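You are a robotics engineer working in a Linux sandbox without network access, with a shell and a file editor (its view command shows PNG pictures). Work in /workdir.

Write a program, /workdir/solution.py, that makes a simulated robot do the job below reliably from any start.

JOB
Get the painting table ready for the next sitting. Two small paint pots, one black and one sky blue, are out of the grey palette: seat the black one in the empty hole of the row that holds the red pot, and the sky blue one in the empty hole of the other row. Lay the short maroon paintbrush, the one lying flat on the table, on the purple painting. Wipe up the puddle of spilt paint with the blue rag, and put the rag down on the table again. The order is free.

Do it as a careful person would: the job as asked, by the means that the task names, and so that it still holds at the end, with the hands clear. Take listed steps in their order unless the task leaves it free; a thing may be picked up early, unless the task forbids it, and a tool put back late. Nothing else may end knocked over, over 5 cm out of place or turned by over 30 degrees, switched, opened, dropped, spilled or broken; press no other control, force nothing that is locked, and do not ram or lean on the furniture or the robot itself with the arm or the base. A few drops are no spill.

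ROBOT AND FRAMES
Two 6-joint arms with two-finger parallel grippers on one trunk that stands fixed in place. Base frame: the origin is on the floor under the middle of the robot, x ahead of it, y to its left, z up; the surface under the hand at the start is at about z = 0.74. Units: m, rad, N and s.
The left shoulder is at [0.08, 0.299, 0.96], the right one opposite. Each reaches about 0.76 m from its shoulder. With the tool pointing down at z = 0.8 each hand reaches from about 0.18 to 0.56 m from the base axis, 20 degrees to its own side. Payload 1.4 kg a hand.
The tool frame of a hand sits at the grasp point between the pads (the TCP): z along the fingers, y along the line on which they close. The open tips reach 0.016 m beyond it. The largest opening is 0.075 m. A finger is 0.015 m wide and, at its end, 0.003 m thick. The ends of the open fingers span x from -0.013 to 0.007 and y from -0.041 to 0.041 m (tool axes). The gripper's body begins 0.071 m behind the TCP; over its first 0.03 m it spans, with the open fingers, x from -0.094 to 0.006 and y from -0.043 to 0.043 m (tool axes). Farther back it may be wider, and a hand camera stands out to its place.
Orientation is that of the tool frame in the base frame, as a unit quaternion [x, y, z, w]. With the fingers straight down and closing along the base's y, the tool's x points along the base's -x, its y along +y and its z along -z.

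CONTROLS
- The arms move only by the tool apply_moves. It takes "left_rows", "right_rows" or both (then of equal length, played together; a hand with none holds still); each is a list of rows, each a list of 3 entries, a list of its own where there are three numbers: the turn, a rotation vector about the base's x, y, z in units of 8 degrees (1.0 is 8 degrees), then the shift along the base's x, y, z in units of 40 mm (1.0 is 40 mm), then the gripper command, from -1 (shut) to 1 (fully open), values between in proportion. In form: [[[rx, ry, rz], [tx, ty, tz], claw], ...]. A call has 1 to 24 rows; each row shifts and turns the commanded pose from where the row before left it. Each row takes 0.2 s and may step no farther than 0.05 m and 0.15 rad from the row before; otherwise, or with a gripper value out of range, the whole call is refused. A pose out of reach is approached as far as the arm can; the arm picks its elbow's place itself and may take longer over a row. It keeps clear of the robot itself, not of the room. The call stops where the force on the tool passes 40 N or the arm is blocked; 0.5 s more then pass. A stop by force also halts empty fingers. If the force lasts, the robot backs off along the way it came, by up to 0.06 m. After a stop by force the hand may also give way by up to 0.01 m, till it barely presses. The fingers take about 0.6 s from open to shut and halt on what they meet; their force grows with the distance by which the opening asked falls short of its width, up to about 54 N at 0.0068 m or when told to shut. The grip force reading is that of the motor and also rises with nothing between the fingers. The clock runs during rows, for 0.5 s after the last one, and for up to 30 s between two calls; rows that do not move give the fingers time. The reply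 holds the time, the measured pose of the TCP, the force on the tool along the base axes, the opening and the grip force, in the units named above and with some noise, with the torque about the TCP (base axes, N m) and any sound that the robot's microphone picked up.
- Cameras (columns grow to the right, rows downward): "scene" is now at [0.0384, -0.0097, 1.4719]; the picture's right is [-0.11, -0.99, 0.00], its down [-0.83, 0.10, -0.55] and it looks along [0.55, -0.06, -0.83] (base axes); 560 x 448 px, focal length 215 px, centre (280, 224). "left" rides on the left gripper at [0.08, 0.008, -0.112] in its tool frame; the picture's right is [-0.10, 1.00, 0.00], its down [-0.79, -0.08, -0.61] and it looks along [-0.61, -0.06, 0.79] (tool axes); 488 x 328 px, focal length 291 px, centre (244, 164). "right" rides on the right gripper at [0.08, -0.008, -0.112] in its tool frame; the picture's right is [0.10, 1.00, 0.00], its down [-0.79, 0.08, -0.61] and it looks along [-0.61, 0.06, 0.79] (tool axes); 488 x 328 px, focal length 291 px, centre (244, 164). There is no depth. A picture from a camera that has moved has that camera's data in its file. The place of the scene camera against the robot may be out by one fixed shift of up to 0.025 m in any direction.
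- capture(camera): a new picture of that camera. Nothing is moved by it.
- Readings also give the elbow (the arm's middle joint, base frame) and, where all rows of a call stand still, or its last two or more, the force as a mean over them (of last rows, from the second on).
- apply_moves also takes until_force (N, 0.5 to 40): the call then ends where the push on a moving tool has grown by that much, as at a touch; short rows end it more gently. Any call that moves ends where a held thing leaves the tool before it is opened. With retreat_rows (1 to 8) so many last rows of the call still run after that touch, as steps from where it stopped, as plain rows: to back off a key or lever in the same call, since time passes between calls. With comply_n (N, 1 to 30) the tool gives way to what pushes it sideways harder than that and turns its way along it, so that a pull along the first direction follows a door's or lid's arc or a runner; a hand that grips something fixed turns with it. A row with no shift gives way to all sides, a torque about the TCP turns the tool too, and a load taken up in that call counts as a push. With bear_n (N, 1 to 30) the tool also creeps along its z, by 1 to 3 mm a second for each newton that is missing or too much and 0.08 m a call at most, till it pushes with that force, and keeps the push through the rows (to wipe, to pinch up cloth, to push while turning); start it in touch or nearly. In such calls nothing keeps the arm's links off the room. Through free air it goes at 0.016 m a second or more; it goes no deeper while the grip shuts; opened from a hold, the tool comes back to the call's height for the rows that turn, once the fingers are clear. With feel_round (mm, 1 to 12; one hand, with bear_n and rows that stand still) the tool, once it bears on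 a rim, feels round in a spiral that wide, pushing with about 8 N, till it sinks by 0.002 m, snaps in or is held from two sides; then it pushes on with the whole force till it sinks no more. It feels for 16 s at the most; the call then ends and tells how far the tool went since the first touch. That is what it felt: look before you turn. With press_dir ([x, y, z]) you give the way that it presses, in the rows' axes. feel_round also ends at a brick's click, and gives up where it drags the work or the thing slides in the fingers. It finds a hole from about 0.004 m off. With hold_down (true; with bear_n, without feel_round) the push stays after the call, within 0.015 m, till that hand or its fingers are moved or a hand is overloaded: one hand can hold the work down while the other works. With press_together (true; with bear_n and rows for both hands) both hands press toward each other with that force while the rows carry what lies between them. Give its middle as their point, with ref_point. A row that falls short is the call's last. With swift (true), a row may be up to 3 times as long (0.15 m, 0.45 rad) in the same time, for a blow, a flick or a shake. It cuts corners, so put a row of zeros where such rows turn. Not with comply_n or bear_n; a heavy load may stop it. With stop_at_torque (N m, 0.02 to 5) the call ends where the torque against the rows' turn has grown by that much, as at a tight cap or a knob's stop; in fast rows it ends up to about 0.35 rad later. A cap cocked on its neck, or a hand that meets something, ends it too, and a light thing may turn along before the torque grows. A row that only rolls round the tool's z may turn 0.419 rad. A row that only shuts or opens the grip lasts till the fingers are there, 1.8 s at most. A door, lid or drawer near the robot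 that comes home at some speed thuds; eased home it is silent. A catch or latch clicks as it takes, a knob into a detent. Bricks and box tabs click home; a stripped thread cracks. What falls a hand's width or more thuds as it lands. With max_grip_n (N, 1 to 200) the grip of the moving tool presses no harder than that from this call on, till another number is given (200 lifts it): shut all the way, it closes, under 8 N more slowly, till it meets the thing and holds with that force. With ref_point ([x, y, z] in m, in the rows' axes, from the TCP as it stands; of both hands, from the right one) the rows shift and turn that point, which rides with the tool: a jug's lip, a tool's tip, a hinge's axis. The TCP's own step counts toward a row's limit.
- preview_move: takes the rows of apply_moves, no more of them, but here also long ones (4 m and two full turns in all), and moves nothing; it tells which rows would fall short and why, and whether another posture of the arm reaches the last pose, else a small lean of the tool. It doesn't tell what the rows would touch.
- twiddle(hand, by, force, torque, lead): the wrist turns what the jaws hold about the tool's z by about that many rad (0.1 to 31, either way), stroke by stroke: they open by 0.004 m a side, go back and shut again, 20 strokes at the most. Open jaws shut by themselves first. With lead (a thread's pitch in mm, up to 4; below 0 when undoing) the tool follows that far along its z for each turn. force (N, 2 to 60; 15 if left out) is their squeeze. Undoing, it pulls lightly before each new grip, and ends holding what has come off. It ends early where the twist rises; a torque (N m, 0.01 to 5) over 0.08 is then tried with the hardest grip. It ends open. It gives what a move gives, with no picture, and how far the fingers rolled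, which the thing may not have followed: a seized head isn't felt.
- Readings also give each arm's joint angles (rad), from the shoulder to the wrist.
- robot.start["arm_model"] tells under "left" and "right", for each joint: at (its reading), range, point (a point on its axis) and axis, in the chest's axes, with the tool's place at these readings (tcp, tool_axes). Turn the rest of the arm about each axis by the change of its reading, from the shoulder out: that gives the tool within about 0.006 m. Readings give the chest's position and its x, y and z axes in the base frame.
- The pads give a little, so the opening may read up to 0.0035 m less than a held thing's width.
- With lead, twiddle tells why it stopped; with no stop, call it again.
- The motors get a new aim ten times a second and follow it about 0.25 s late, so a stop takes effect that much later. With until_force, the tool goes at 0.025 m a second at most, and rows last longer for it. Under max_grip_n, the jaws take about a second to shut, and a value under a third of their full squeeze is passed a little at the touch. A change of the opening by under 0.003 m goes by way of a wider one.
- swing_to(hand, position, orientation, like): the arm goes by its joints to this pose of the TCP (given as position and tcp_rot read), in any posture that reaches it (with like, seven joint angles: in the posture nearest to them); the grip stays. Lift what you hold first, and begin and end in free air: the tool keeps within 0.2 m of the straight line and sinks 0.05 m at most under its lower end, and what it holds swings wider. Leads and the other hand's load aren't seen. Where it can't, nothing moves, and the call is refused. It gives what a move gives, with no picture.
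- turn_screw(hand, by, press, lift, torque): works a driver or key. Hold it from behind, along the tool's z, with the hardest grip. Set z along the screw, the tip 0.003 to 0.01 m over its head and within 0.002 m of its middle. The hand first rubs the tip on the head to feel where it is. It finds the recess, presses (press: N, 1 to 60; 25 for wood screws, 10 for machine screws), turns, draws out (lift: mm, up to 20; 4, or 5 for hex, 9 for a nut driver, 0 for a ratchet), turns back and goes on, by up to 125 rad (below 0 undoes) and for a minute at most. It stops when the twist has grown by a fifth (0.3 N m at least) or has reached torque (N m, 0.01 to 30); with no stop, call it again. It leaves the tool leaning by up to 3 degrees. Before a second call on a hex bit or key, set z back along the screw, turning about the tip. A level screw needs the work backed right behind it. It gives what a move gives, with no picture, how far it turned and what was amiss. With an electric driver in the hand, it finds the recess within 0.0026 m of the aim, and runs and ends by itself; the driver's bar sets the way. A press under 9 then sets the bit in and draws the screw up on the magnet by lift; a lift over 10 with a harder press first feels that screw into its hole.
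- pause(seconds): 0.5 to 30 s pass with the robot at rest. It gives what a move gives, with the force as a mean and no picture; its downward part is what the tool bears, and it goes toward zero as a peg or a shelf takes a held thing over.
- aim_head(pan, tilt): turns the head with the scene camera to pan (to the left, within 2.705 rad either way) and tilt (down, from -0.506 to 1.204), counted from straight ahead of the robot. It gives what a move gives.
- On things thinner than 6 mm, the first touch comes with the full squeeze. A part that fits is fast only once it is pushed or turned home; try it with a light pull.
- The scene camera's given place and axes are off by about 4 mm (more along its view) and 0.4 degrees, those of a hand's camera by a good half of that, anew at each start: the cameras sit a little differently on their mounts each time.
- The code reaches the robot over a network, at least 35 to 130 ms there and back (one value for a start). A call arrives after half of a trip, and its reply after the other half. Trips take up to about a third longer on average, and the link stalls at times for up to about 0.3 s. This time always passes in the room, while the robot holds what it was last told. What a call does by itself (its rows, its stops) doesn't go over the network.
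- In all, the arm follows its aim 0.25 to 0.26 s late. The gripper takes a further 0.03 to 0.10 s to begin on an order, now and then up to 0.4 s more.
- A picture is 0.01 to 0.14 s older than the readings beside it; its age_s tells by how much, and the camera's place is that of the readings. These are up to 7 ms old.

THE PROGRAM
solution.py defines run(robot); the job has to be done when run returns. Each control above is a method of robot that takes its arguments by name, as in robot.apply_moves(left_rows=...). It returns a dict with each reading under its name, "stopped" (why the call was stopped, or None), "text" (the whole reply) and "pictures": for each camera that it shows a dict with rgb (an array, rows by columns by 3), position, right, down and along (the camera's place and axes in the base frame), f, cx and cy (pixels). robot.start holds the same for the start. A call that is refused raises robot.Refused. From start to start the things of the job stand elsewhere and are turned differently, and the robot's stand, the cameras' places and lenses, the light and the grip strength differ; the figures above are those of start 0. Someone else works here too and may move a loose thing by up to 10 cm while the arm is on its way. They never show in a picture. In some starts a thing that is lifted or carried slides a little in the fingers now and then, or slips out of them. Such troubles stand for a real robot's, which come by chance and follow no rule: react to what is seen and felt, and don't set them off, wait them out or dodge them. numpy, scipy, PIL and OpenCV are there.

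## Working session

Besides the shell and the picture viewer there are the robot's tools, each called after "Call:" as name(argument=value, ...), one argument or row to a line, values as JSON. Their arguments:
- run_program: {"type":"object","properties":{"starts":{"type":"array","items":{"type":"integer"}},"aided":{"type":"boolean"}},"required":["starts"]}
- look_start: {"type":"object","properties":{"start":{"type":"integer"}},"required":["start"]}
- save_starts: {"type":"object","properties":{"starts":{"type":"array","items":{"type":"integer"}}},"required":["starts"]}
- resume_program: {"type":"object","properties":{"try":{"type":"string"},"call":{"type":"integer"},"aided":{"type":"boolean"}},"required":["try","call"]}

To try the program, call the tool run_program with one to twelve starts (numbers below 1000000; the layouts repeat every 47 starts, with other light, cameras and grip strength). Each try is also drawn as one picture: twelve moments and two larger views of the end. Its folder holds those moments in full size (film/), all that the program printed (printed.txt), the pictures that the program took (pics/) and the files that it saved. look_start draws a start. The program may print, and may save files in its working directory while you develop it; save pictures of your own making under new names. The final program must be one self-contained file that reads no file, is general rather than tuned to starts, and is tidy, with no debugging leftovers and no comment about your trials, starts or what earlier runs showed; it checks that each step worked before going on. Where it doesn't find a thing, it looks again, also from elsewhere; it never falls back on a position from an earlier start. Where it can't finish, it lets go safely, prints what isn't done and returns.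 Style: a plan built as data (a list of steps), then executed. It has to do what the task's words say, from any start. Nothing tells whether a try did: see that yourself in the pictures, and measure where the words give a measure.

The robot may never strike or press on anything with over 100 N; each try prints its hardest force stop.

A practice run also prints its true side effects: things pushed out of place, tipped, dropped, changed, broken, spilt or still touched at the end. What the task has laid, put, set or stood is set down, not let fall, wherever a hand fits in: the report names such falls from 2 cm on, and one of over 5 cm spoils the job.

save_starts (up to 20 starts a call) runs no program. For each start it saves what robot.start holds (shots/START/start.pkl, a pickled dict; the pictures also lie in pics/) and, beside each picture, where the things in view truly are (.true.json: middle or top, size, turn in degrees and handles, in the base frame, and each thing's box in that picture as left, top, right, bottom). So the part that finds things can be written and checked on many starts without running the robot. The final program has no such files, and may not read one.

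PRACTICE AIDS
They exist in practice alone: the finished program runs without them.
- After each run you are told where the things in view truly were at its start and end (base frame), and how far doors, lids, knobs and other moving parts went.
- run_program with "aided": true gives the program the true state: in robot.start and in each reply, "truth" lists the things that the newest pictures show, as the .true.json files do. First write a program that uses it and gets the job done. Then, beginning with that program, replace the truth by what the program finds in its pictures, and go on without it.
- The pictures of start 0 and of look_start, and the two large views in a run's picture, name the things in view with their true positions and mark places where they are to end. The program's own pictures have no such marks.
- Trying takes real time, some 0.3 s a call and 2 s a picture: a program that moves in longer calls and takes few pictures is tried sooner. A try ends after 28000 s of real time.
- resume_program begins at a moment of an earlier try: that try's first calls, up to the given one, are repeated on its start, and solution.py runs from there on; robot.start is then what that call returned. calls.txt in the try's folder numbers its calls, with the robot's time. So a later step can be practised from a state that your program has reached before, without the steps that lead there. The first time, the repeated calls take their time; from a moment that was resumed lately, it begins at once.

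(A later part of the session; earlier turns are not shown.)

```bash
cd /workdir && cat src/b_view.py src/c_find.py
```

```text
# ---------------------------------------------------------------- pictures

def sample(image, pixels):
    """Values at fractional pixels; nan outside the image."""
    spots = (np.asarray(pixels) - 0.5).astype(np.float32).reshape(-1, 2)
    count = len(spots)
    spots = np.pad(spots, ((0, -count % 256), (0, 0))).reshape(-1, 256, 2)
    values = cv2.remap(image, spots, None, cv2.INTER_LINEAR, borderValue=(math.nan,) * 4)
    return values.reshape(-1, *image.shape[2:])[:count].reshape(*np.shape(pixels)[:-1], *image.shape[2:])


def blur(image, sigma):
    return cv2.GaussianBlur(image, (0, 0), sigma)


def disc(radius):
    return cv2.getStructuringElement(cv2.MORPH_ELLIPSE, (2 * round(radius) + 1,) * 2)


def opponent(tone):
    """Brightness, red against green, and yellow against blue."""
    red, green, blue = np.moveaxis(tone, -1, 0)
    return np.stack([(red + green + blue) / 3, red - green, (red + green) / 2 - blue], axis=-1)


def blackness(tone):
    return np.clip((0.8 - tone.max(axis=-1)) / 0.55, 0, 1)


def blueness(tone):
    red, green, blue = np.moveaxis(tone, -1, 0)
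    return np.clip(np.minimum(blue - red, 2.5 * (green - red)) / (blue + 0.15) / 0.3, 0, 1) * (blue > 0.5)


def redness(tone):
    red, green, blue = np.moveaxis(tone, -1, 0)
    return (red - np.maximum(green, blue)) / (red + 0.1)


def is_table(tone):
    return (tone.min(axis=-1) > 0.55) & (np.ptp(tone, axis=-1) < 0.2 * tone.max(axis=-1))


class View:
    """A picture, in tones that make the table white, with its camera's pose."""

    def __init__(self, picture):
        self.rgb = np.asarray(picture["rgb"], np.float32)
        self.origin = np.array(picture["position"], float)
        self.axes = Rotation.from_matrix(np.array([picture[k] for k in ("right", "down", "along")]).T).as_matrix()
        self.f, self.centre = picture["f"], np.array([picture["cx"], picture["cy"]])
        self.hidden = np.zeros(self.rgb.shape[:2], np.uint8)
        self.tone = None

    def balance(self):
        """Takes the commonest bright colour on the table's plane for white."""
        rows, columns = np.mgrid[0:self.rgb.shape[0]:3, 0:self.rgb.shape[1]:3]
        spots = self.on_level(np.stack([columns, rows], axis=-1), 0)
        colours = self.rgb[::3, ::3]
        useful = (np.linalg.norm(spots[..., :2] - [0.5, 0], axis=-1) < 0.55) & (self.hidden[::3, ::3] == 0)
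        colours = colours[useful] if useful.sum() > 200 else colours.reshape(-1, 3)
        low, high = np.percentile(colours.min(axis=1), [60, 92])
        bright = colours[(colours.min(axis=1) >= low) & (colours.min(axis=1) <= high)]
        self.tone = self.rgb / np.maximum(np.median(bright, axis=0), 20)

    def depth(self, points):
        return (np.asarray(points) - self.origin) @ self.axes[:, 2]

    def project(self, points):
        local = (np.asarray(points) - self.origin) @ self.axes
        return self.centre + self.f * local[..., :2] / np.maximum(local[..., 2:], 1e-3)

    def on_level(self, pixels, height):
        slopes = (np.asarray(pixels) - self.centre) / self.f
        rays = slopes @ self.axes[:, :2].T + self.axes[:, 2]
        return self.origin + rays * (TABLE_Z + height - self.origin[2]) / np.minimum(rays[..., 2:], -1e-3)

    def hide_hull(self, points, margin):
        """Marks what lies behind a convex body as hidden; the margin is in pixels."""
        hull = cv2.convexHull(np.clip(self.project(points), -4000, 4000).astype(np.int32))
        cv2.fillConvexPoly(self.hidden, hull, 1)
        cv2.polylines(self.hidden, [hull], True, 1, 2 * margin + 1)

    def seen(self, image=None):
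        """The tones (or another image of the same size), nan where hidden."""
        return np.where(self.hidden[..., None] > 0, np.float32("nan"), self.tone if image is None else image)

    def corrected(self, values, pivot):
        """The view with its camera turned about the pivot by the first three values and shifted by the others."""
        other, spin = copy.copy(self), turn(values[:3])
        other.origin, other.axes = pivot + spin @ (self.origin - pivot) + values[3:], spin @ self.axes
        return other


class TopView:
    """A level plane as a view shows it, laid out square to the base frame; nan where unseen."""

    def __init__(self, view, middle, half, step, height=0.0):
        self.step, self.height = step, height
        self.corner = np.asarray(middle[:2]) - half
        columns, rows = np.meshgrid(*(np.arange(round(2 * h / step)) + 0.5 for h in np.broadcast_to(half, 2)))
        self.points = self.place(np.stack([columns, rows], axis=-1))
        image = view.seen()
        per_step = view.f * step / length(at_height(middle, height) - view.origin)
        if per_step > 1.5:
            image = blur(image, per_step / 3)
        self.tone = sample(image, view.project(self.points))
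        self.seen = np.isfinite(self.tone[..., 0])

    def place(self, pixels):
        xy = self.corner + np.asarray(pixels) * self.step
        return np.concatenate([xy, np.full(xy.shape[:-1] + (1,), TABLE_Z + self.height)], axis=-1)

    def pixel(self, points):
        return (np.asarray(points)[..., :2] - self.corner) / self.step

    def near(self, point, radius):
        return np.linalg.norm(flat(self.points - point), axis=-1) < radius

    def turned(self, image, heading):
        """The image with that heading along its rows, and the places of its pixels."""
        count = round(math.hypot(*image.shape[:2]))
        middle = np.array(image.shape[1::-1]) / 2
        spin = about("z", heading)[:2, :2]
        shift = middle - spin @ np.full(2, count / 2 - 0.5) - 0.5
        result = cv2.warpAffine(image, np.c_[spin, shift], (count, count), flags=cv2.INTER_LINEAR | cv2.WARP_INVERSE_MAP,
                                borderValue=(math.nan,) * 4)
        return result, lambda row, column: self.place(spin @ [column, row] + shift + 0.5)


def peak(image):
    row, column = np.unravel_index(np.argmax(image), image.shape)
    return float(image[row, column]), row, column


def largest_patch(mask):
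    labels, count = ndimage.label(mask)
    return labels == 1 + np.argmax(np.bincount(labels.ravel())[1:]) if count else labels > 0


def hull_of(mask):
    filled = np.zeros(mask.shape, np.uint8)
    if mask.any():
        cv2.fillConvexPoly(filled, cv2.convexHull(cv2.findNonZero(mask.astype(np.uint8))), 1)
    return filled > 0


def grown(mask, radius):
    """The mask widened by so many pixels, or narrowed where they are below zero."""
    return (cv2.dilate if radius > 0 else cv2.erode)(mask.astype(np.uint8), disc(abs(radius))) > 0


def fit_edges(image, outline, start, spread, reaches):
    """Fits a model to the edges of an image (nan where hidden; with one channel, higher inside than outside).

    outline(values) gives pixels and their outward normals. The values are drawn to their start as the spread
    tells. Returns the values, and for each point whether it is in sight and whether it lies on an edge.
    """
    values = np.array(start, float)
    for reach in reaches:
        pixels, normals = outline(values)
        steps = np.arange(-reach - 0.75, reach + 0.76, 0.25)
        profiles = sample(image, pixels[:, None] + steps[:, None] * normals[:, None])
        falls = np.nan_to_num(profiles[:, :-6] - profiles[:, 6:])
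        slopes = falls.clip(0) if image.ndim == 2 else np.linalg.norm(falls, axis=-1)
        in_sight = np.isfinite(profiles[:, abs(steps) < 1 + reach / 3]).reshape(len(pixels), -1).all(axis=1)
        steps = steps[3:-3]
        crests = np.zeros_like(slopes)
        crests[:, 1:-1] = slopes[:, 1:-1] * (slopes[:, 1:-1] >= slopes[:, 2:]) * (slopes[:, 1:-1] >= slopes[:, :-2])
        best = np.argmax(np.sqrt(crests) * np.exp(-0.5 * (steps / (0.7 * reach)) ** 2), axis=1)
        strength = np.clip(crests[np.arange(len(best)), best] / 0.1, 0, 1) * in_sight
        found = steps[best]
        nudges = np.diag(spread) * 0.02
        jacobian = np.stack([((outline(values + d)[0] - pixels) * normals).sum(axis=1) / 0.02 for d in nudges], axis=1)
        change = np.zeros(len(values))
        for width in (reach, reach / 2, reach / 4, reach / 5):
            weights = strength / (1 + ((found - jacobian @ change) / max(width, 0.6)) ** 2) ** 2 / max(reach / 2, 1) ** 2
            change = np.linalg.solve(jacobian.T @ (jacobian * weights[:, None]) + np.eye(len(values)),
                                     jacobian.T @ (weights * found) + (start - values) / spread)
        values = values + change * spread
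    return values, in_sight, (abs(found - jacobian @ change) < 1.0) & (strength > 0.3)


def edge_image(view):
    """Colours for finding edges, without the small glints."""
    dull = cv2.morphologyEx(view.tone, cv2.MORPH_OPEN, np.ones((3, 3), np.uint8))
    return view.seen(blur(opponent(dull) * np.float32([1, 1.5, 1.5]), 0.6))


def cup_outline(view, rim, radius, depth=0.0, axes=np.eye(3), count=32):
    """Pixels and outward normals of the outline of a cup that tapers like a pot from its rim down to a depth."""
    spokes = circle(count) @ axes.T
    foot_radius = radius - (POT_RIM - POT_FOOT) * depth / POT_HEIGHT
    top, foot = view.project([rim + radius * spokes, rim - depth * axes[:, 2] + foot_radius * spokes])
    normals = unit(np.roll(top, -1, axis=0) - np.roll(top, 1, axis=0))[:, ::-1] * [-1, 1]
    lower = ((foot - top) * normals).sum(axis=1) > 0
    return np.where(lower[:, None], foot, top), normals


# ---------------------------------------------------------------- finding things

CELLS = np.array([((i - 2.5) * CELL_PITCH, j * CELL_PITCH, 0) for i in range(6) for j in (-0.5, 0.5)])
LANDS = np.array([((i - 2) * CELL_PITCH, j * 0.039, 0) for i in range(5) for j in (-1, 0, 1)]
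                 + [(i * 0.122, j * 0.037, 0) for i in (-1, 1) for j in (-1, 0, 1)])
SPOTS = np.array([(a, b, SEATED_RIM - 0.001) for a in np.arange(-0.138, 0.139, 0.006)
                  for b in np.arange(-0.048, 0.049, 0.006)])
RED_ROW, OTHER_ROW = 1, 0
BEYOND = np.array([(i * 3.5 * CELL_PITCH, j * CELL_PITCH, 0) for i in (-1, 1) for j in (-0.5, 0.5)])


@dataclass(frozen=True, eq=False)
class Paint:
    """The colour of a pot: how much a tone is like it, and the opponent colours that set it off."""
    likeness: object
    contrast: np.ndarray


BLACK = Paint(blackness, np.float32([-1, 0, 0]))
SKY_BLUE = Paint(blueness, np.float32([0, -0.4, -0.6]))


@dataclass
class Palette:
    """Its pose, the tones of its cells against its own grey, its colours at the spots, and its empty cells."""
    middle: np.ndarray
    heading: float
    tones: np.ndarray = None
    looks: np.ndarray = None
    empty: tuple = ()

    def place(self, local):
        return self.middle + np.asarray(local) @ about("z", self.heading).T

    def cell(self, index, height=PALETTE_TOP):
        return self.place(CELLS[index] + height * UP)

    def covers(self, points, margin):
        local = (points - self.middle) @ about("z", self.heading)
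        return (abs(local[..., :2]) < np.array(PALETTE_SIZE) / 2 + margin).all(axis=-1)


@dataclass
class Bar:
    """Something long and flat: a middle, the heading of its long side, and its length and width."""
    middle: np.ndarray
    heading: float
    size: tuple

    def ends(self):
        return self.middle + np.outer([-0.5, 0.5], towards(self.heading)) * self.size[0]

    def margin(self, points):
        """How far the points lie inside the edges."""
        local = (np.asarray(points) - self.middle) @ about("z", self.heading)
        return (np.array(self.size) / 2 - abs(local[..., :2])).min(axis=-1)


def work_area(view, step, height=0.0):
    """The top view of all that the arms can reach, and where the table is in it."""
    top = TopView(view, (0.55, 0.0), np.array([0.45, 0.8]), step, height)
    bare = grown(grown(is_table(np.nan_to_num(top.tone)), -0.012 / step), 0.012 / step)
    labels, count = ndimage.label(bare)
    sizes = np.bincount(labels.ravel()) * step ** 2
    sizes[0] = 0
    top.table = hull_of(sizes[labels] > 0.02)
    return top


def find_palette(view):
    """Two rows of six round cells that stand out from an even grey land between them."""
    top = work_area(view, 0.002, SEATED_RIM)
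    colours = opponent(top.tone)
    cells = blur(colours, 0.005 / top.step)
    vivid = np.nan_to_num(np.hypot(cells[..., 1], cells[..., 2])) * top.table
    rows, columns = np.nonzero((vivid == ndimage.maximum_filter(vivid, 15)) & (vivid > 0.2))
    order = np.argsort(-vivid[rows, columns])[:25]
    seeds = top.place(np.stack([columns[order], rows[order]], axis=1) + 0.5)

    def score(poses):
        spin = np.exp(1j * poses[:, 2:])

        def look(image, local):
            xy = poses[:, :1] + 1j * poses[:, 1:2] + spin * (local[:, 0] + 1j * local[:, 1])
            return sample(image, top.pixel(np.stack([xy.real, xy.imag], axis=-1)))

        land = look(colours, LANDS)
        grey = np.median(np.nan_to_num(land), axis=1, keepdims=True)
        uneven = np.nan_to_num(np.linalg.norm(land - grey, axis=-1), nan=0.3).clip(0, 0.3).mean(axis=1)
        contrast = np.nan_to_num(np.linalg.norm(look(cells, CELLS) - grey, axis=-1)).clip(0, 0.45)
        left_out = np.nan_to_num(np.linalg.norm(look(cells, BEYOND)[..., 1:], axis=-1)).clip(0, 0.3).mean(axis=1)
        tint = np.linalg.norm(grey[:, 0, 1:], axis=1)
        return np.sqrt(contrast * 0.45).mean(axis=1) - 1.5 * uneven - tint - 0.5 * left_out

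    poses = np.array([[*(seed - about("z", heading) @ cell)[:2], heading] for heading in np.arange(0, 2 * math.pi, 0.05)
                      for seed in seeds for cell in CELLS[::2]])
    if not len(poses):
        return None
    scale = np.array([0.003, 0.003, 0.03])
    fits = [minimize(lambda v: -score(v[None] * scale)[0], pose / scale, method="Nelder-Mead",
                     options={"initial_simplex": pose / scale + np.r_[np.eye(3), [[0, 0, 0]]], "xatol": 0.05})
            for pose in poses[np.argsort(-score(poses))[:8]]]
    best = min(fits, key=lambda fit: fit.fun)
    x, y, heading = best.x * scale
    for half_turn in (0, math.pi):
        palette = Palette(at_height((x, y), 0), heading + half_turn)
        tones = np.median(sample(top.tone, top.pixel(palette.place(CELLS[:, None] + 0.011 * circle(12)))), axis=1)
        if -best.fun > 0.1 and redness(tones).max() > 0.4 and np.argmax(redness(tones)) % 2 == RED_ROW:
            palette.tones = tones / np.nanmedian(sample(top.tone, top.pixel(palette.place(LANDS))), axis=0)
            palette.looks = sample(colours, top.pixel(palette.place(SPOTS)))
            palette.score = -best.fun
            return palette
    return None


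def hole_in_row(palette, row):
    """The cell of a row that is most like a darker shade of the palette's own grey, and how unlike that it is."""
    shades = opponent(palette.tones[row::2])
    unlike = np.linalg.norm((shades - [0.68, 0.01, 0.02]) * [0.5, 1, 1.5], axis=1)
    palette.unlike = unlike
    return 2 * int(np.argmin(unlike)) + row, unlike.min()


def ring_response(top, feature):
    """How well a pot's rim at each place shows the feature all round, and the ground beside it does not."""
    image = np.nan_to_num(feature).astype(np.float32)
    rows, columns = image.shape

    def around(source, radius, spoke):
        shift = np.float32([[1, 0, -radius * spoke[0] / top.step], [0, 1, -radius * spoke[1] / top.step]])
        return cv2.warpAffine(source, shift, (columns, rows))

    rim = np.array([np.maximum.reduce([around(image, r, s) for r in (0.012, 0.0145, 0.017)]) for s in circle(16)])
    ground = np.array([around(image, 0.027, s) for s in circle(16)])
    return np.sort(rim - ground, axis=0)[3:12].mean(axis=0) + 0.3 * (rim - ground).mean(axis=0)


def find_pot(top, paint, allowed):
    """The middle of the rim of the pot with that colour."""
    response = blur(ring_response(top, paint.likeness(top.tone)), 0.0015 / top.step)
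    score, row, column = peak(response * (allowed & top.seen))
    top.score = score
    return top.place(np.array([column, row]) + 0.5) if score > 0.3 else None


def find_brush(top, allowed, headings=np.arange(0, math.pi, 0.03)):
    """A thin dark line with brighter ground on both sides; its size is the length that shows."""
    light = np.where(allowed, blur(top.tone.mean(axis=-1), 0.0012 / top.step), np.float32("nan"))
    side, run = round(0.009 / top.step), round(0.6 * BRUSH_LENGTH / top.step)
    best = (0,)
    for heading in headings:
        image, place = top.turned(light, heading)
        ground = np.minimum(np.roll(image, side, axis=0), np.roll(image, -side, axis=0))
        ridge = np.nan_to_num(((ground - image) / np.maximum(ground, 0.5)).clip(-0.1, 0.45) * (ground > 0.4))
        score, row, column = peak(cv2.blur(ridge, (run, 1)))
        if score > best[0]:
            best = (score, heading, place(row, column))
    top.score = best[0]
    if best[0] < 0.1:
        return None
    heading, middle = best[1:]
    along = np.arange(-0.17, 0.17, top.step)
    across = np.arange(-0.012, 0.0121, 0.001)
    for _ in range(2):
        axes = about("z", heading)
        strip = sample(light, top.pixel(middle + along[:, None, None] * axes[:, 0] + across[:, None] * axes[:, 1]))
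        ground = np.minimum(strip[:, :3].mean(axis=1), strip[:, -3:].mean(axis=1))[:, None]
        dark = np.nan_to_num((ground - strip) / np.maximum(ground, 0.5))[:, 5:-5]
        on = largest_patch(ndimage.binary_closing(dark.max(axis=1) > 0.13, np.ones(round(0.025 / top.step))))
        weights = (dark[on] - 0.08).clip(0, 0.25)
        if on.sum() * top.step < 0.06:
            return None
        offsets = weights @ across[5:-5] / (weights.sum(axis=1) + 1e-6)
        centre = (along[on][0] + along[on][-1]) / 2
        slope, offset = np.polyfit(along[on] - centre, offsets, 1, w=weights.max(axis=1))
        middle, heading = middle + axes @ [centre, offset, 0], heading + slope
    return Bar(middle, heading, (on.sum() * top.step, BRUSH_THICKNESS))


def find_painting(top):
    """The rectangle of the painting's size that holds most of what is purple or patterned."""
    colours = np.nan_to_num(opponent(top.tone))
    red, green, blue = np.moveaxis(top.tone, -1, 0)
    purple = blur((np.minimum(red, blue) - green) / (green + 0.1), 1.0)
    pattern = blur(np.linalg.norm(colours - blur(colours, 2.0), axis=-1), 1.5)
    painted = np.maximum(purple / 0.05, pattern / 0.05 - 0.3).clip(0, 1) * (blur(colours[..., 0], 2.0) > 0.6)
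    evidence = np.where(top.table, painted - 0.45, -0.45).astype(np.float32) * top.seen
    box = tuple(round(s / top.step) for s in PAINTING_SIZE)
    best = (0,)
    for heading in np.arange(0, math.pi, 0.025):
        image, place = top.turned(evidence, heading)
        score, row, column = peak(cv2.blur(np.nan_to_num(image), box))
        if score > best[0]:
            best = (score, heading, place(row, column))
    top.score = best[0]
    top.painted = painted
    return Bar(best[2], best[1], PAINTING_SIZE) if best[0] > 0.12 else None


def rag_mask(top):
    """The largest broad patch of dark blue."""
    red, green, blue = np.moveaxis(np.nan_to_num(blur(top.tone, 0.002 / top.step)), -1, 0)
    denim = (blue < 0.8) & (blue > 1.2 * red + 0.01) & (blue - green > 0.6 * (green - red)) & (green > 0.95 * red)
    solid = ndimage.binary_fill_holes(grown(grown(denim, 0.006 / top.step), -0.006 / top.step))
    return largest_patch(grown(grown(solid, -0.017 / top.step), 0.017 / top.step))


def warmth(top):
    """How much browner than the table nearby each place is."""
    red, green, blue = np.moveaxis(blur(top.tone, 0.002 / top.step), -1, 0)
    tints = np.stack([red - green, green - blue], axis=-1) / (red[..., None] + 0.05)
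    bare = (np.nan_to_num(abs(tints).max(axis=-1), nan=1) < 0.04).astype(np.float32)[..., None]
    usual = blur(np.nan_to_num(tints) * bare, 0.08 / top.step) / (blur(bare, 0.08 / top.step)[..., None] + 1e-3)
    return np.nan_to_num((tints - usual).min(axis=-1) * (red > 0.4))


def find_puddle(top, allowed):
    """The places within the largest outline of brown paint; where it mirrors a lamp, little else shows its colour."""
    warm, tone = warmth(top), np.nan_to_num(top.tone)
    grooves = cv2.morphologyEx(tone[..., 2], cv2.MORPH_BLACKHAT, disc(0.006 / top.step))
    wet = ((warm > 0.015) | ((grooves > 0.08) & (warm > 0.003))) & allowed
    wet = ndimage.binary_fill_holes(grown(grown(wet, 0.004 / top.step), -0.004 / top.step))
    labels, count = ndimage.label(grown(grown(wet, -0.013 / top.step), 0.013 / top.step))
    patches = [patch for patch in (labels == i + 1 for i in range(count))
               if np.percentile(warm[grown(patch, 2)], 97) > 0.04 and np.percentile(tone[patch, 0], 10) > 0.45
               and is_table(tone[grown(patch, 8) & ~grown(patch, 3)]).mean() > 0.5]
    best = max(patches, key=np.sum, default=None)
    return None if best is None else top.points[best]
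```

```bash
cd /workdir && cat src/d_hide.py src/d_track.py src/e_move.py src/f_plan.py
```

```text
def scene_view(reply, arms):
    """The scene camera's picture, with what the robot itself covers hidden."""
    view = View(reply["pictures"]["scene"])
    view.hide_hull(list(itertools.product(*zip(PLATE_LOW, PLATE_HIGH))), 1)
    ball = unit(np.array(list(itertools.product((-1, 0, 1), repeat=3))))
    for arm in arms:
        position, axes = arm.pose
        (shoulder, elbow, wrist, centre, _), _ = arm.chain.links(arm.chain.joints(position, axes))
        palm = position + axes @ [-0.044, 0, -0.09]
        for a, b, radius in ((shoulder, elbow, 0.05), (elbow, wrist, 0.055), (wrist, centre, 0.06), (centre, palm, 0.06),
                             (palm, position, 0.055), (palm, position + axes @ HAND_CAMERA, 0.025)):
            view.hide_hull(np.r_[a + radius * ball, b + radius * ball], 2)
    view.balance()
    return view


def tool_pose(reply, side):
    return np.array(reply[f"{side}_position"], float), Rotation.from_quat(reply[f"{side}_tcp_rot"]).as_matrix()


def on_finger(points, opening, sign):
    """Points of one finger in the tool frame; they are given from its inner face outward."""
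    return (points + [0, opening / 2, 0]) * [1, sign, 1]


def camera_offset(view, position, axes, opening):
    """How far, in the tool frame, a hand's camera sits from its given place, by the outline of the fingers; or None."""
    def outline(offset):
        pixels, normals = [], []
        for sign in (-1, 1):
            corners = view.project(position + (on_finger(FINGER_END, opening, sign) - offset) @ axes.T)
            for a, b, count in zip(corners, corners[1:], (10, 6, 3, 12)):
                pixels.append(np.linspace(a, b, 2 * count + 1)[1::2])
                normals.append(np.tile(unit(b - a)[::-1] * [sign, -sign], (count, 1)))
        return np.concatenate(pixels), np.concatenate(normals)

    darkness = blur(view.rgb.mean(axis=-1), 0.6) / -170
    offset, _, on_edge = fit_edges(darkness, outline, np.zeros(3), np.full(3, 0.004), (14, 10, 6, 4, 2, 2))
    return offset if on_edge.mean() > 0.8 else None


def hide_gripper(view, position, axes, opening):
    for sign in (-1, 1):
        view.hide_hull(position + on_finger(np.r_[FINGER_END, FINGER_ROOT], opening, sign) @ axes.T, 4)
    view.hide_hull(position + np.array(list(itertools.product((0.009, -0.1), (-0.08, 0.08), (-0.06, -0.075)))) @ axes.T, 4)


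def palette_outline(view, palette):
    """The rims of the seated pots and the edges of the empty holes."""
    rings = [cup_outline(view, palette.cell(i), HOLE_RADIUS, count=64) if i in palette.empty
             else cup_outline(view, palette.cell(i, SEATED_RIM), POT_RIM, SEATED_RIM - PALETTE_TOP, count=24)
             for i in range(len(CELLS))]
    return [np.concatenate(part) for part in zip(*rings)]


def match_palette(view, palette, pivot, start, reach):
    """The correction of the view (turn and shift) with which the palette's known colours match the picture."""
    spots, known = palette.place(SPOTS), np.isfinite(palette.looks[:, 0])
    spots, looks = spots[known], palette.looks[known]
    per_metre = view.f / length(palette.middle - view.origin)
    image = view.seen(blur(opponent(view.tone), max(0.002 * per_metre, 1.0)))

    def score(values, offsets=np.zeros((1, 3))):
        found = sample(image, view.corrected(values, pivot).project(spots - offsets[:, None]))
        seen = np.isfinite(found[..., :1])
        count = seen.sum(axis=1, keepdims=True) + 1e-6
        a, b = (np.where(seen, c - (np.nan_to_num(c) * seen).sum(axis=1, keepdims=True) / count, 0) * [1, 1.5, 1.5]
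                for c in (found, looks[None]))
        match = (a * b).sum(axis=(1, 2)) / np.sqrt((a * a).sum(axis=(1, 2)) * (b * b).sum(axis=(1, 2)) + 1e-9)
        return match * np.minimum(count[:, 0, 0] / (0.3 * len(spots)), 1) ** 0.5

    steps = np.arange(-reach, reach + 0.001, 0.008)
    offsets = np.array([(x, y, 0) for x in steps for y in steps])
    guesses = []
    for spin in (0,) if reach < 0.03 else (0, -0.1, 0.1):
        values = start + [0, 0, spin, 0, 0, 0]
        scores = score(values, offsets).reshape(len(steps), -1)
        tops = np.flatnonzero(scores == ndimage.maximum_filter(scores, 3))
        guesses += [(scores.flat[i], values + np.r_[0, 0, 0, offsets[i]]) for i in tops]
    scale = np.array([0.03, 0.03, 0.03, 0.004, 0.004, 0.006])
    fits = [minimize(lambda v: 0.004 * ((v - start / scale)[[0, 1, 5]] ** 2).sum() - score(v * scale)[0], guess / scale,
                     method="Nelder-Mead", options={"initial_simplex": guess / scale + np.r_[np.eye(6), np.zeros((1, 6))],
                                                    "xatol": 0.1, "fatol": 0.002})
            for _, guess in sorted(guesses, key=lambda guess: -guess[0])[:4]]
    best = min(fits, key=lambda fit: fit.fun)
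    return best.x * scale, -best.fun


def locate_palette(view, palette, pivot, start, reach):
    """The correction of the view that puts the palette's rings on their edges in the picture, or None."""
    values, match = match_palette(view, palette, pivot, start, reach)
    if match < 0.4:
        return None
    spread = np.array([0.04, 0.04, 0.04, 0.006, 0.006, 0.006])
    values, in_sight, on_edge = fit_edges(edge_image(view), lambda v: palette_outline(view.corrected(v, pivot), palette),
                                          values, spread, (10, 7, 5, 3, 2, 2))
    view.info = (match, in_sight.sum(), on_edge.sum())
    return values if on_edge.sum() > max(50, 0.45 * in_sight.sum()) else None


def fit_pot(view, paint, rim, axes, spread):
    """The middle of a pot's rim and its axes, from a guess that is good to so many metres and radians; or None."""
    radius = view.f * POT_RIM / length(rim - view.origin)
    values, in_sight, on_edge = fit_edges(
        edge_image(view) @ paint.contrast, lambda v: cup_outline(view, rim + v[:3], POT_RIM, 0, turn([*v[3:], 0]) @ axes, 96),
        np.zeros(5), np.repeat(spread, (3, 2)), np.geomspace(max(0.4 * radius, 4), 2, 7))
    view.info = (in_sight.sum(), on_edge.sum())
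    if on_edge.sum() < max(25, 0.5 * in_sight.sum()):
        return None
    return rim + values[:3], turn([*values[3:], 0]) @ axes


def locate_pot(view, paint, near, reach):
    """The middle of the rim and the axes of a pot that stands within reach of a place, or None."""
    top = TopView(view, near, reach + 0.035, 0.0015, near[2] - TABLE_Z)
    guess = find_pot(top, paint, top.near(near, reach))
    view.score = top.score
    return None if guess is None else fit_pot(view, paint, guess, np.eye(3), (0.012, 0.05))


# ---------------------------------------------------------------- moving

FAST, CARRY, GENTLE = 0.048, 0.022, 0.008
PARKED = np.array([0.6, -0.8, 1.6, 0.77, 0.0, 0.0])


class Arm:
    """One arm: keeps track of its commanded pose (the aim) and turns paths into rows."""

    def __init__(self, robot, side, readings):
        self.robot, self.side, self.readings = robot, side, readings
        self.chain = Chain(robot.start["arm_model"][side], np.array(robot.start["chest position"]))
        self.aim = self.pose
        self.claw = 1.0
        self.parked = False
        self.taken_from = None
        self.camera_offsets = []

    @property
    def pose(self):
        return tool_pose(self.readings, self.side)

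    @property
    def position(self):
        return self.pose[0]

    @property
    def opening(self):
        return self.readings[f"{self.side}_gripper_width"]

    @property
    def support(self):
        """The upward force on the tool."""
        return self.readings[f"{self.side}_ft_force"][2]

    @property
    def slack(self):
        """How far friction can leave the tool from its aim; beyond that the arm presses on something."""
        return 0.004 + 0.028 * length(flat(self.position - self.chain.base))

    def look(self):
        """A view from the hand's camera, with what the gripper covers hidden."""
        view = View(self.robot.capture(camera=self.side)["pictures"][self.side])
        offset = camera_offset(view, *self.pose, self.opening) if self.opening > 0.05 else None
        if offset is not None:
            self.camera_offsets.append(offset)
        if self.camera_offsets:
            view.origin += self.pose[1] @ np.median(self.camera_offsets, axis=0)
        hide_gripper(view, *self.pose, self.opening)
        view.balance()
        return view

    def play(self, poses, **options):
        """Moves through the poses, one row each."""
        self.parked = False
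        for first in range(0, len(poses), 24):
            chunk = poses[first:first + 24]
            rows = [[(turn_between(a[1], b[1]) / math.radians(8)).tolist(), ((b[0] - a[0]) / 0.04).tolist(), self.claw]
                    for a, b in zip([self.aim] + chunk, chunk)]
            self.readings.update(self.robot.apply_moves(**{f"{self.side}_rows": rows}, **options))
            self.aim = chunk[-1]
            if self.readings["stopped"] or length(self.aim[0] - self.position) > 0.06:
                self.aim = self.pose
                raise Trouble(f"the {self.side} arm was stopped: {self.readings['stopped']}")

    def follow(self, pose_at, speed):
        """Moves along a path, starting and ending gently, at most so many metres a row."""
        for count in itertools.count(1):
            shares = np.linspace(0, 1, count + 1)
            poses = [pose_at(share) for share in 0.5 * shares + 0.25 * (1 - np.cos(math.pi * shares))]
            if all(length(b[0] - a[0]) < speed and length(turn_between(a[1], b[1])) < min(0.145, 6 * speed)
                   for a, b in zip(poses, poses[1:])):
                return self.play(poses[1:])

    def swing(self, joints):
        start = self.chain.joints(*self.aim)
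        self.follow(lambda share: self.chain.pose(start + share * (joints - start)), FAST)

    def glide(self, position, speed=CARRY):
        start, axes = self.aim
        self.follow(lambda share: (start + share * (position - start), axes), speed)

    def carry(self, position, axes, speed=CARRY):
        self.follow(self.chain.level_path(self.aim, (position, axes)), speed)

    def settle(self, position, tolerance=0.0012, rounds=4):
        """Corrects the aim till the readings are at the position; friction leaves the least error from above."""
        for gain in (1.0, 0.8, 0.8, 0.8)[:rounds]:
            error = position - self.position
            if length(flat(error)) < tolerance and abs(error[2]) < 1.5 * tolerance:
                break
            lead = self.aim[0] - self.position - (1 - gain) * error
            self.glide(position + lead.clip(-self.slack, self.slack), 2 * GENTLE)

    def touch_down(self, position):
        """Comes down in small steps toward and past a position, till the hand stops following."""
        heights, free = [self.position[2]], min(self.support, 6)
        while self.position[2] > position[2] - 0.015 and self.position[2] - self.aim[0][2] < self.slack + 0.004:
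            self.glide(self.aim[0] + 0.5 * flat(position - self.position).clip(-0.002, 0.002) - 0.003 * UP, GENTLE)
            heights.append(self.position[2])
            stalled = len(heights) > 2 and heights[-3] - heights[-1] < 0.0018
            if (stalled and heights[-1] - self.aim[0][2] > 0.65 * self.slack) or self.support > max(free, 0) + 10:
                break

    def rise(self, distance, speed=CARRY):
        """Lifts the hand from where it has got to."""
        self.glide(flat(self.aim[0]) + (self.position[2] + distance) * UP, speed)

    def set_fingers(self, opening):
        self.claw = float(np.clip(2 * opening / MAX_OPENING - 1, -1, 1))

    def grip(self, opening, force=200):
        self.set_fingers(opening)
        self.play([self.aim] * 3, max_grip_n=force)

    def close_on(self, name, least, most, force):
        """Shuts the fingers, and checks that what they hold is between so many metres wide."""
        self.taken_from = self.position, self.aim[1]
        self.grip(0, force)
        if not least < self.opening < most:
            self.taken_from = None
            raise Trouble(f"the fingers missed {name}")

    def release(self, opening):
        self.taken_from = None
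        self.grip(opening)

    def let_go(self):
        """Puts back whatever is still in the hand, and backs away."""
        if self.taken_from is not None and self.opening > 0.002:
            (position, axes), self.taken_from = self.taken_from, None
            self.rise(max(position[2] + 0.035 - self.position[2], 0))
            self.carry(position + 0.035 * UP, axes)
            self.glide(position + 0.008 * UP)
            self.touch_down(position)
        if not self.parked:
            self.release(max(self.opening + 0.012, 0.025))
            self.rise(0.03)

    def leave_park(self, position, axes):
        """Turns toward a place while folded up, then comes down over it."""
        over = self.chain.joints(self.chain.above(position), axes)
        self.swing(np.r_[over[0], PARKED[1:]])
        self.swing(over)
        self.glide(position, FAST * 0.7)

    def park(self):
        """Folds the arm up and turns it aside, out of the scene camera's sight."""
        if not self.parked:
            if self.position[2] < TABLE_Z + 0.13:
                self.glide(self.chain.above(self.aim[0]), FAST * 0.7)
            self.swing(np.r_[self.chain.joints(*self.aim)[0], PARKED[1:]])
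            self.swing(PARKED * [1 if self.side == "left" else -1, 1, 1, 1, 1, 1])
            self.parked = True


# ---------------------------------------------------------------- choosing grasps

RIM_IN_HAND = np.array([0.001, 0.0, 0.008])
BRUSH_IN_HAND = np.array([0.001, 0.0, 0.011])
POT_OPENING, BRUSH_OPENING = 0.058, 0.032


def finger_room(position, axes, opening, obstacles):
    """The least level distance between the ends of the fingers and the obstacle points."""
    ends = np.array([(x, side * (opening / 2 + 0.002), z) for side in (-1, 1) for x, z in ((0.006, 0.016), (-0.004, 0.007))])
    gaps = flat(position + ends @ axes.T)[:, None] - flat(obstacles)
    return np.linalg.norm(gaps, axis=-1).min(initial=1.0)


def pot_grasps(chain, rim, tilt, opening, obstacles, spare):
    """The hand's axes that suit a pot's rim at that place, the best first, each with its cost."""
    options = []
    for skew in np.arange(-1.6, 1.61, 0.1):
        axes = tool_axes(heading_of(rim - chain.base) + skew, tilt)
        position = rim - axes @ RIM_IN_HAND
        if chain.can_work_at(position, axes, spare):
            room = finger_room(position, axes, opening, obstacles)
            options.append((0.3 * abs(skew) + 0.8 * abs(tilt) + 80 * max(0.012 - room, 0), axes))
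    return sorted(options, key=lambda option: option[0])


def plan_pot_move(arms, rim, obstacles, goal, goal_obstacles):
    """The arm and its axes for picking a pot up and for setting it down at the goal, with one tilt; or None."""
    plans = []
    for arm, tilt, spare in itertools.product(arms, np.arange(-6, 12) * 0.07, (0.3, 0.1)):
        places = pot_grasps(arm.chain, goal, tilt, 2 * POT_RIM, goal_obstacles, spare)
        picks = places and pot_grasps(arm.chain, rim, tilt, POT_OPENING, obstacles, 0.1)
        if picks:
            plans.append((picks[0][0] + places[0][0] - 3 * spare, arm, picks[0][1], places[0][1]))
    return min(plans, key=lambda plan: plan[0])[1:] if plans else None


@dataclass
class BrushGrasp:
    """How the hand holds the brush: its heading along it, its tilt and lean, and how far ahead the middle is."""
    arm: Arm
    heading: float
    tilt: float
    lean: float
    ahead: float

    def pose(self, middle, heading, lean):
        axes = tool_axes(heading, self.tilt, lean)
        return middle - self.ahead * towards(heading) - axes @ BRUSH_IN_HAND, axes


def plan_laying(grasp, painting):
    """The cost and the hand's pose that lay the brush well inside the painting's edges; or None."""
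    grid = np.array([(x, y, 0) for x in np.arange(-0.16, 0.161, 0.01) for y in np.arange(-0.13, 0.131, 0.01)])
    middles = at_height(painting.middle, PAINTING_TOP + BRUSH_THICKNESS / 2) + grid @ about("z", painting.heading).T
    chain, options = grasp.arm.chain, []
    for heading in painting.heading + np.arange(24) * math.pi / 12:
        half = towards(heading) * BRUSH_LENGTH / 2
        margins = np.minimum(painting.margin(middles + half), painting.margin(middles - half))
        margins = np.minimum(margins + 0.01, painting.margin(middles))
        costs = 12 * np.maximum(0.07 - margins, 0) + 60 * np.maximum(0.025 - margins, 0)
        for lean in (0.0, 0.3, -0.3, 0.55, -0.55, 0.72, -0.72):
            positions, axes = grasp.pose(middles, heading, lean)
            allowed = chain.reaches(positions, axes, 0.1) & (painting.margin(middles) > 0.01)
            if allowed.any():
                best = np.argmin(np.where(allowed, costs, np.inf))
                turning = abs(wrapped(heading - grasp.heading))
                options.append((costs[best] + 0.8 * abs(lean) + 0.05 * turning, positions[best], axes))
    return min(options, key=lambda option: option[0], default=None)


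def plan_brush_move(arms, brush, obstacles, painting):
    """The grasp from which the brush can be laid best, or None."""
    grasps = []
    for arm, flip, tilt, lean, ahead in itertools.product(arms, (0, math.pi), (0.0, 0.25, 0.5, 0.7, -0.25),
                                                          (0.0, 0.25, -0.25), (0.0, 0.03, 0.055, -0.03, -0.055)):
        grasp = BrushGrasp(arm, brush.heading + flip, tilt, lean, ahead)
        position, axes = grasp.pose(at_height(brush.middle, BRUSH_THICKNESS / 2), grasp.heading, lean)
        if arm.chain.can_work_at(position, axes, 0.08):
            room = finger_room(position, axes, BRUSH_OPENING, obstacles)
            grasps.append((0.6 * abs(tilt) + 2 * abs(lean) + 10 * abs(ahead) + 80 * max(0.012 - room, 0), grasp))
    best_cost, best = math.inf, None
    for cost, grasp in sorted(grasps, key=lambda option: option[0]):
        laying = plan_laying(grasp, painting) if cost < best_cost else None
        if laying and cost + laying[0] < best_cost:
            best_cost, best = cost + laying[0], grasp
    return best
```

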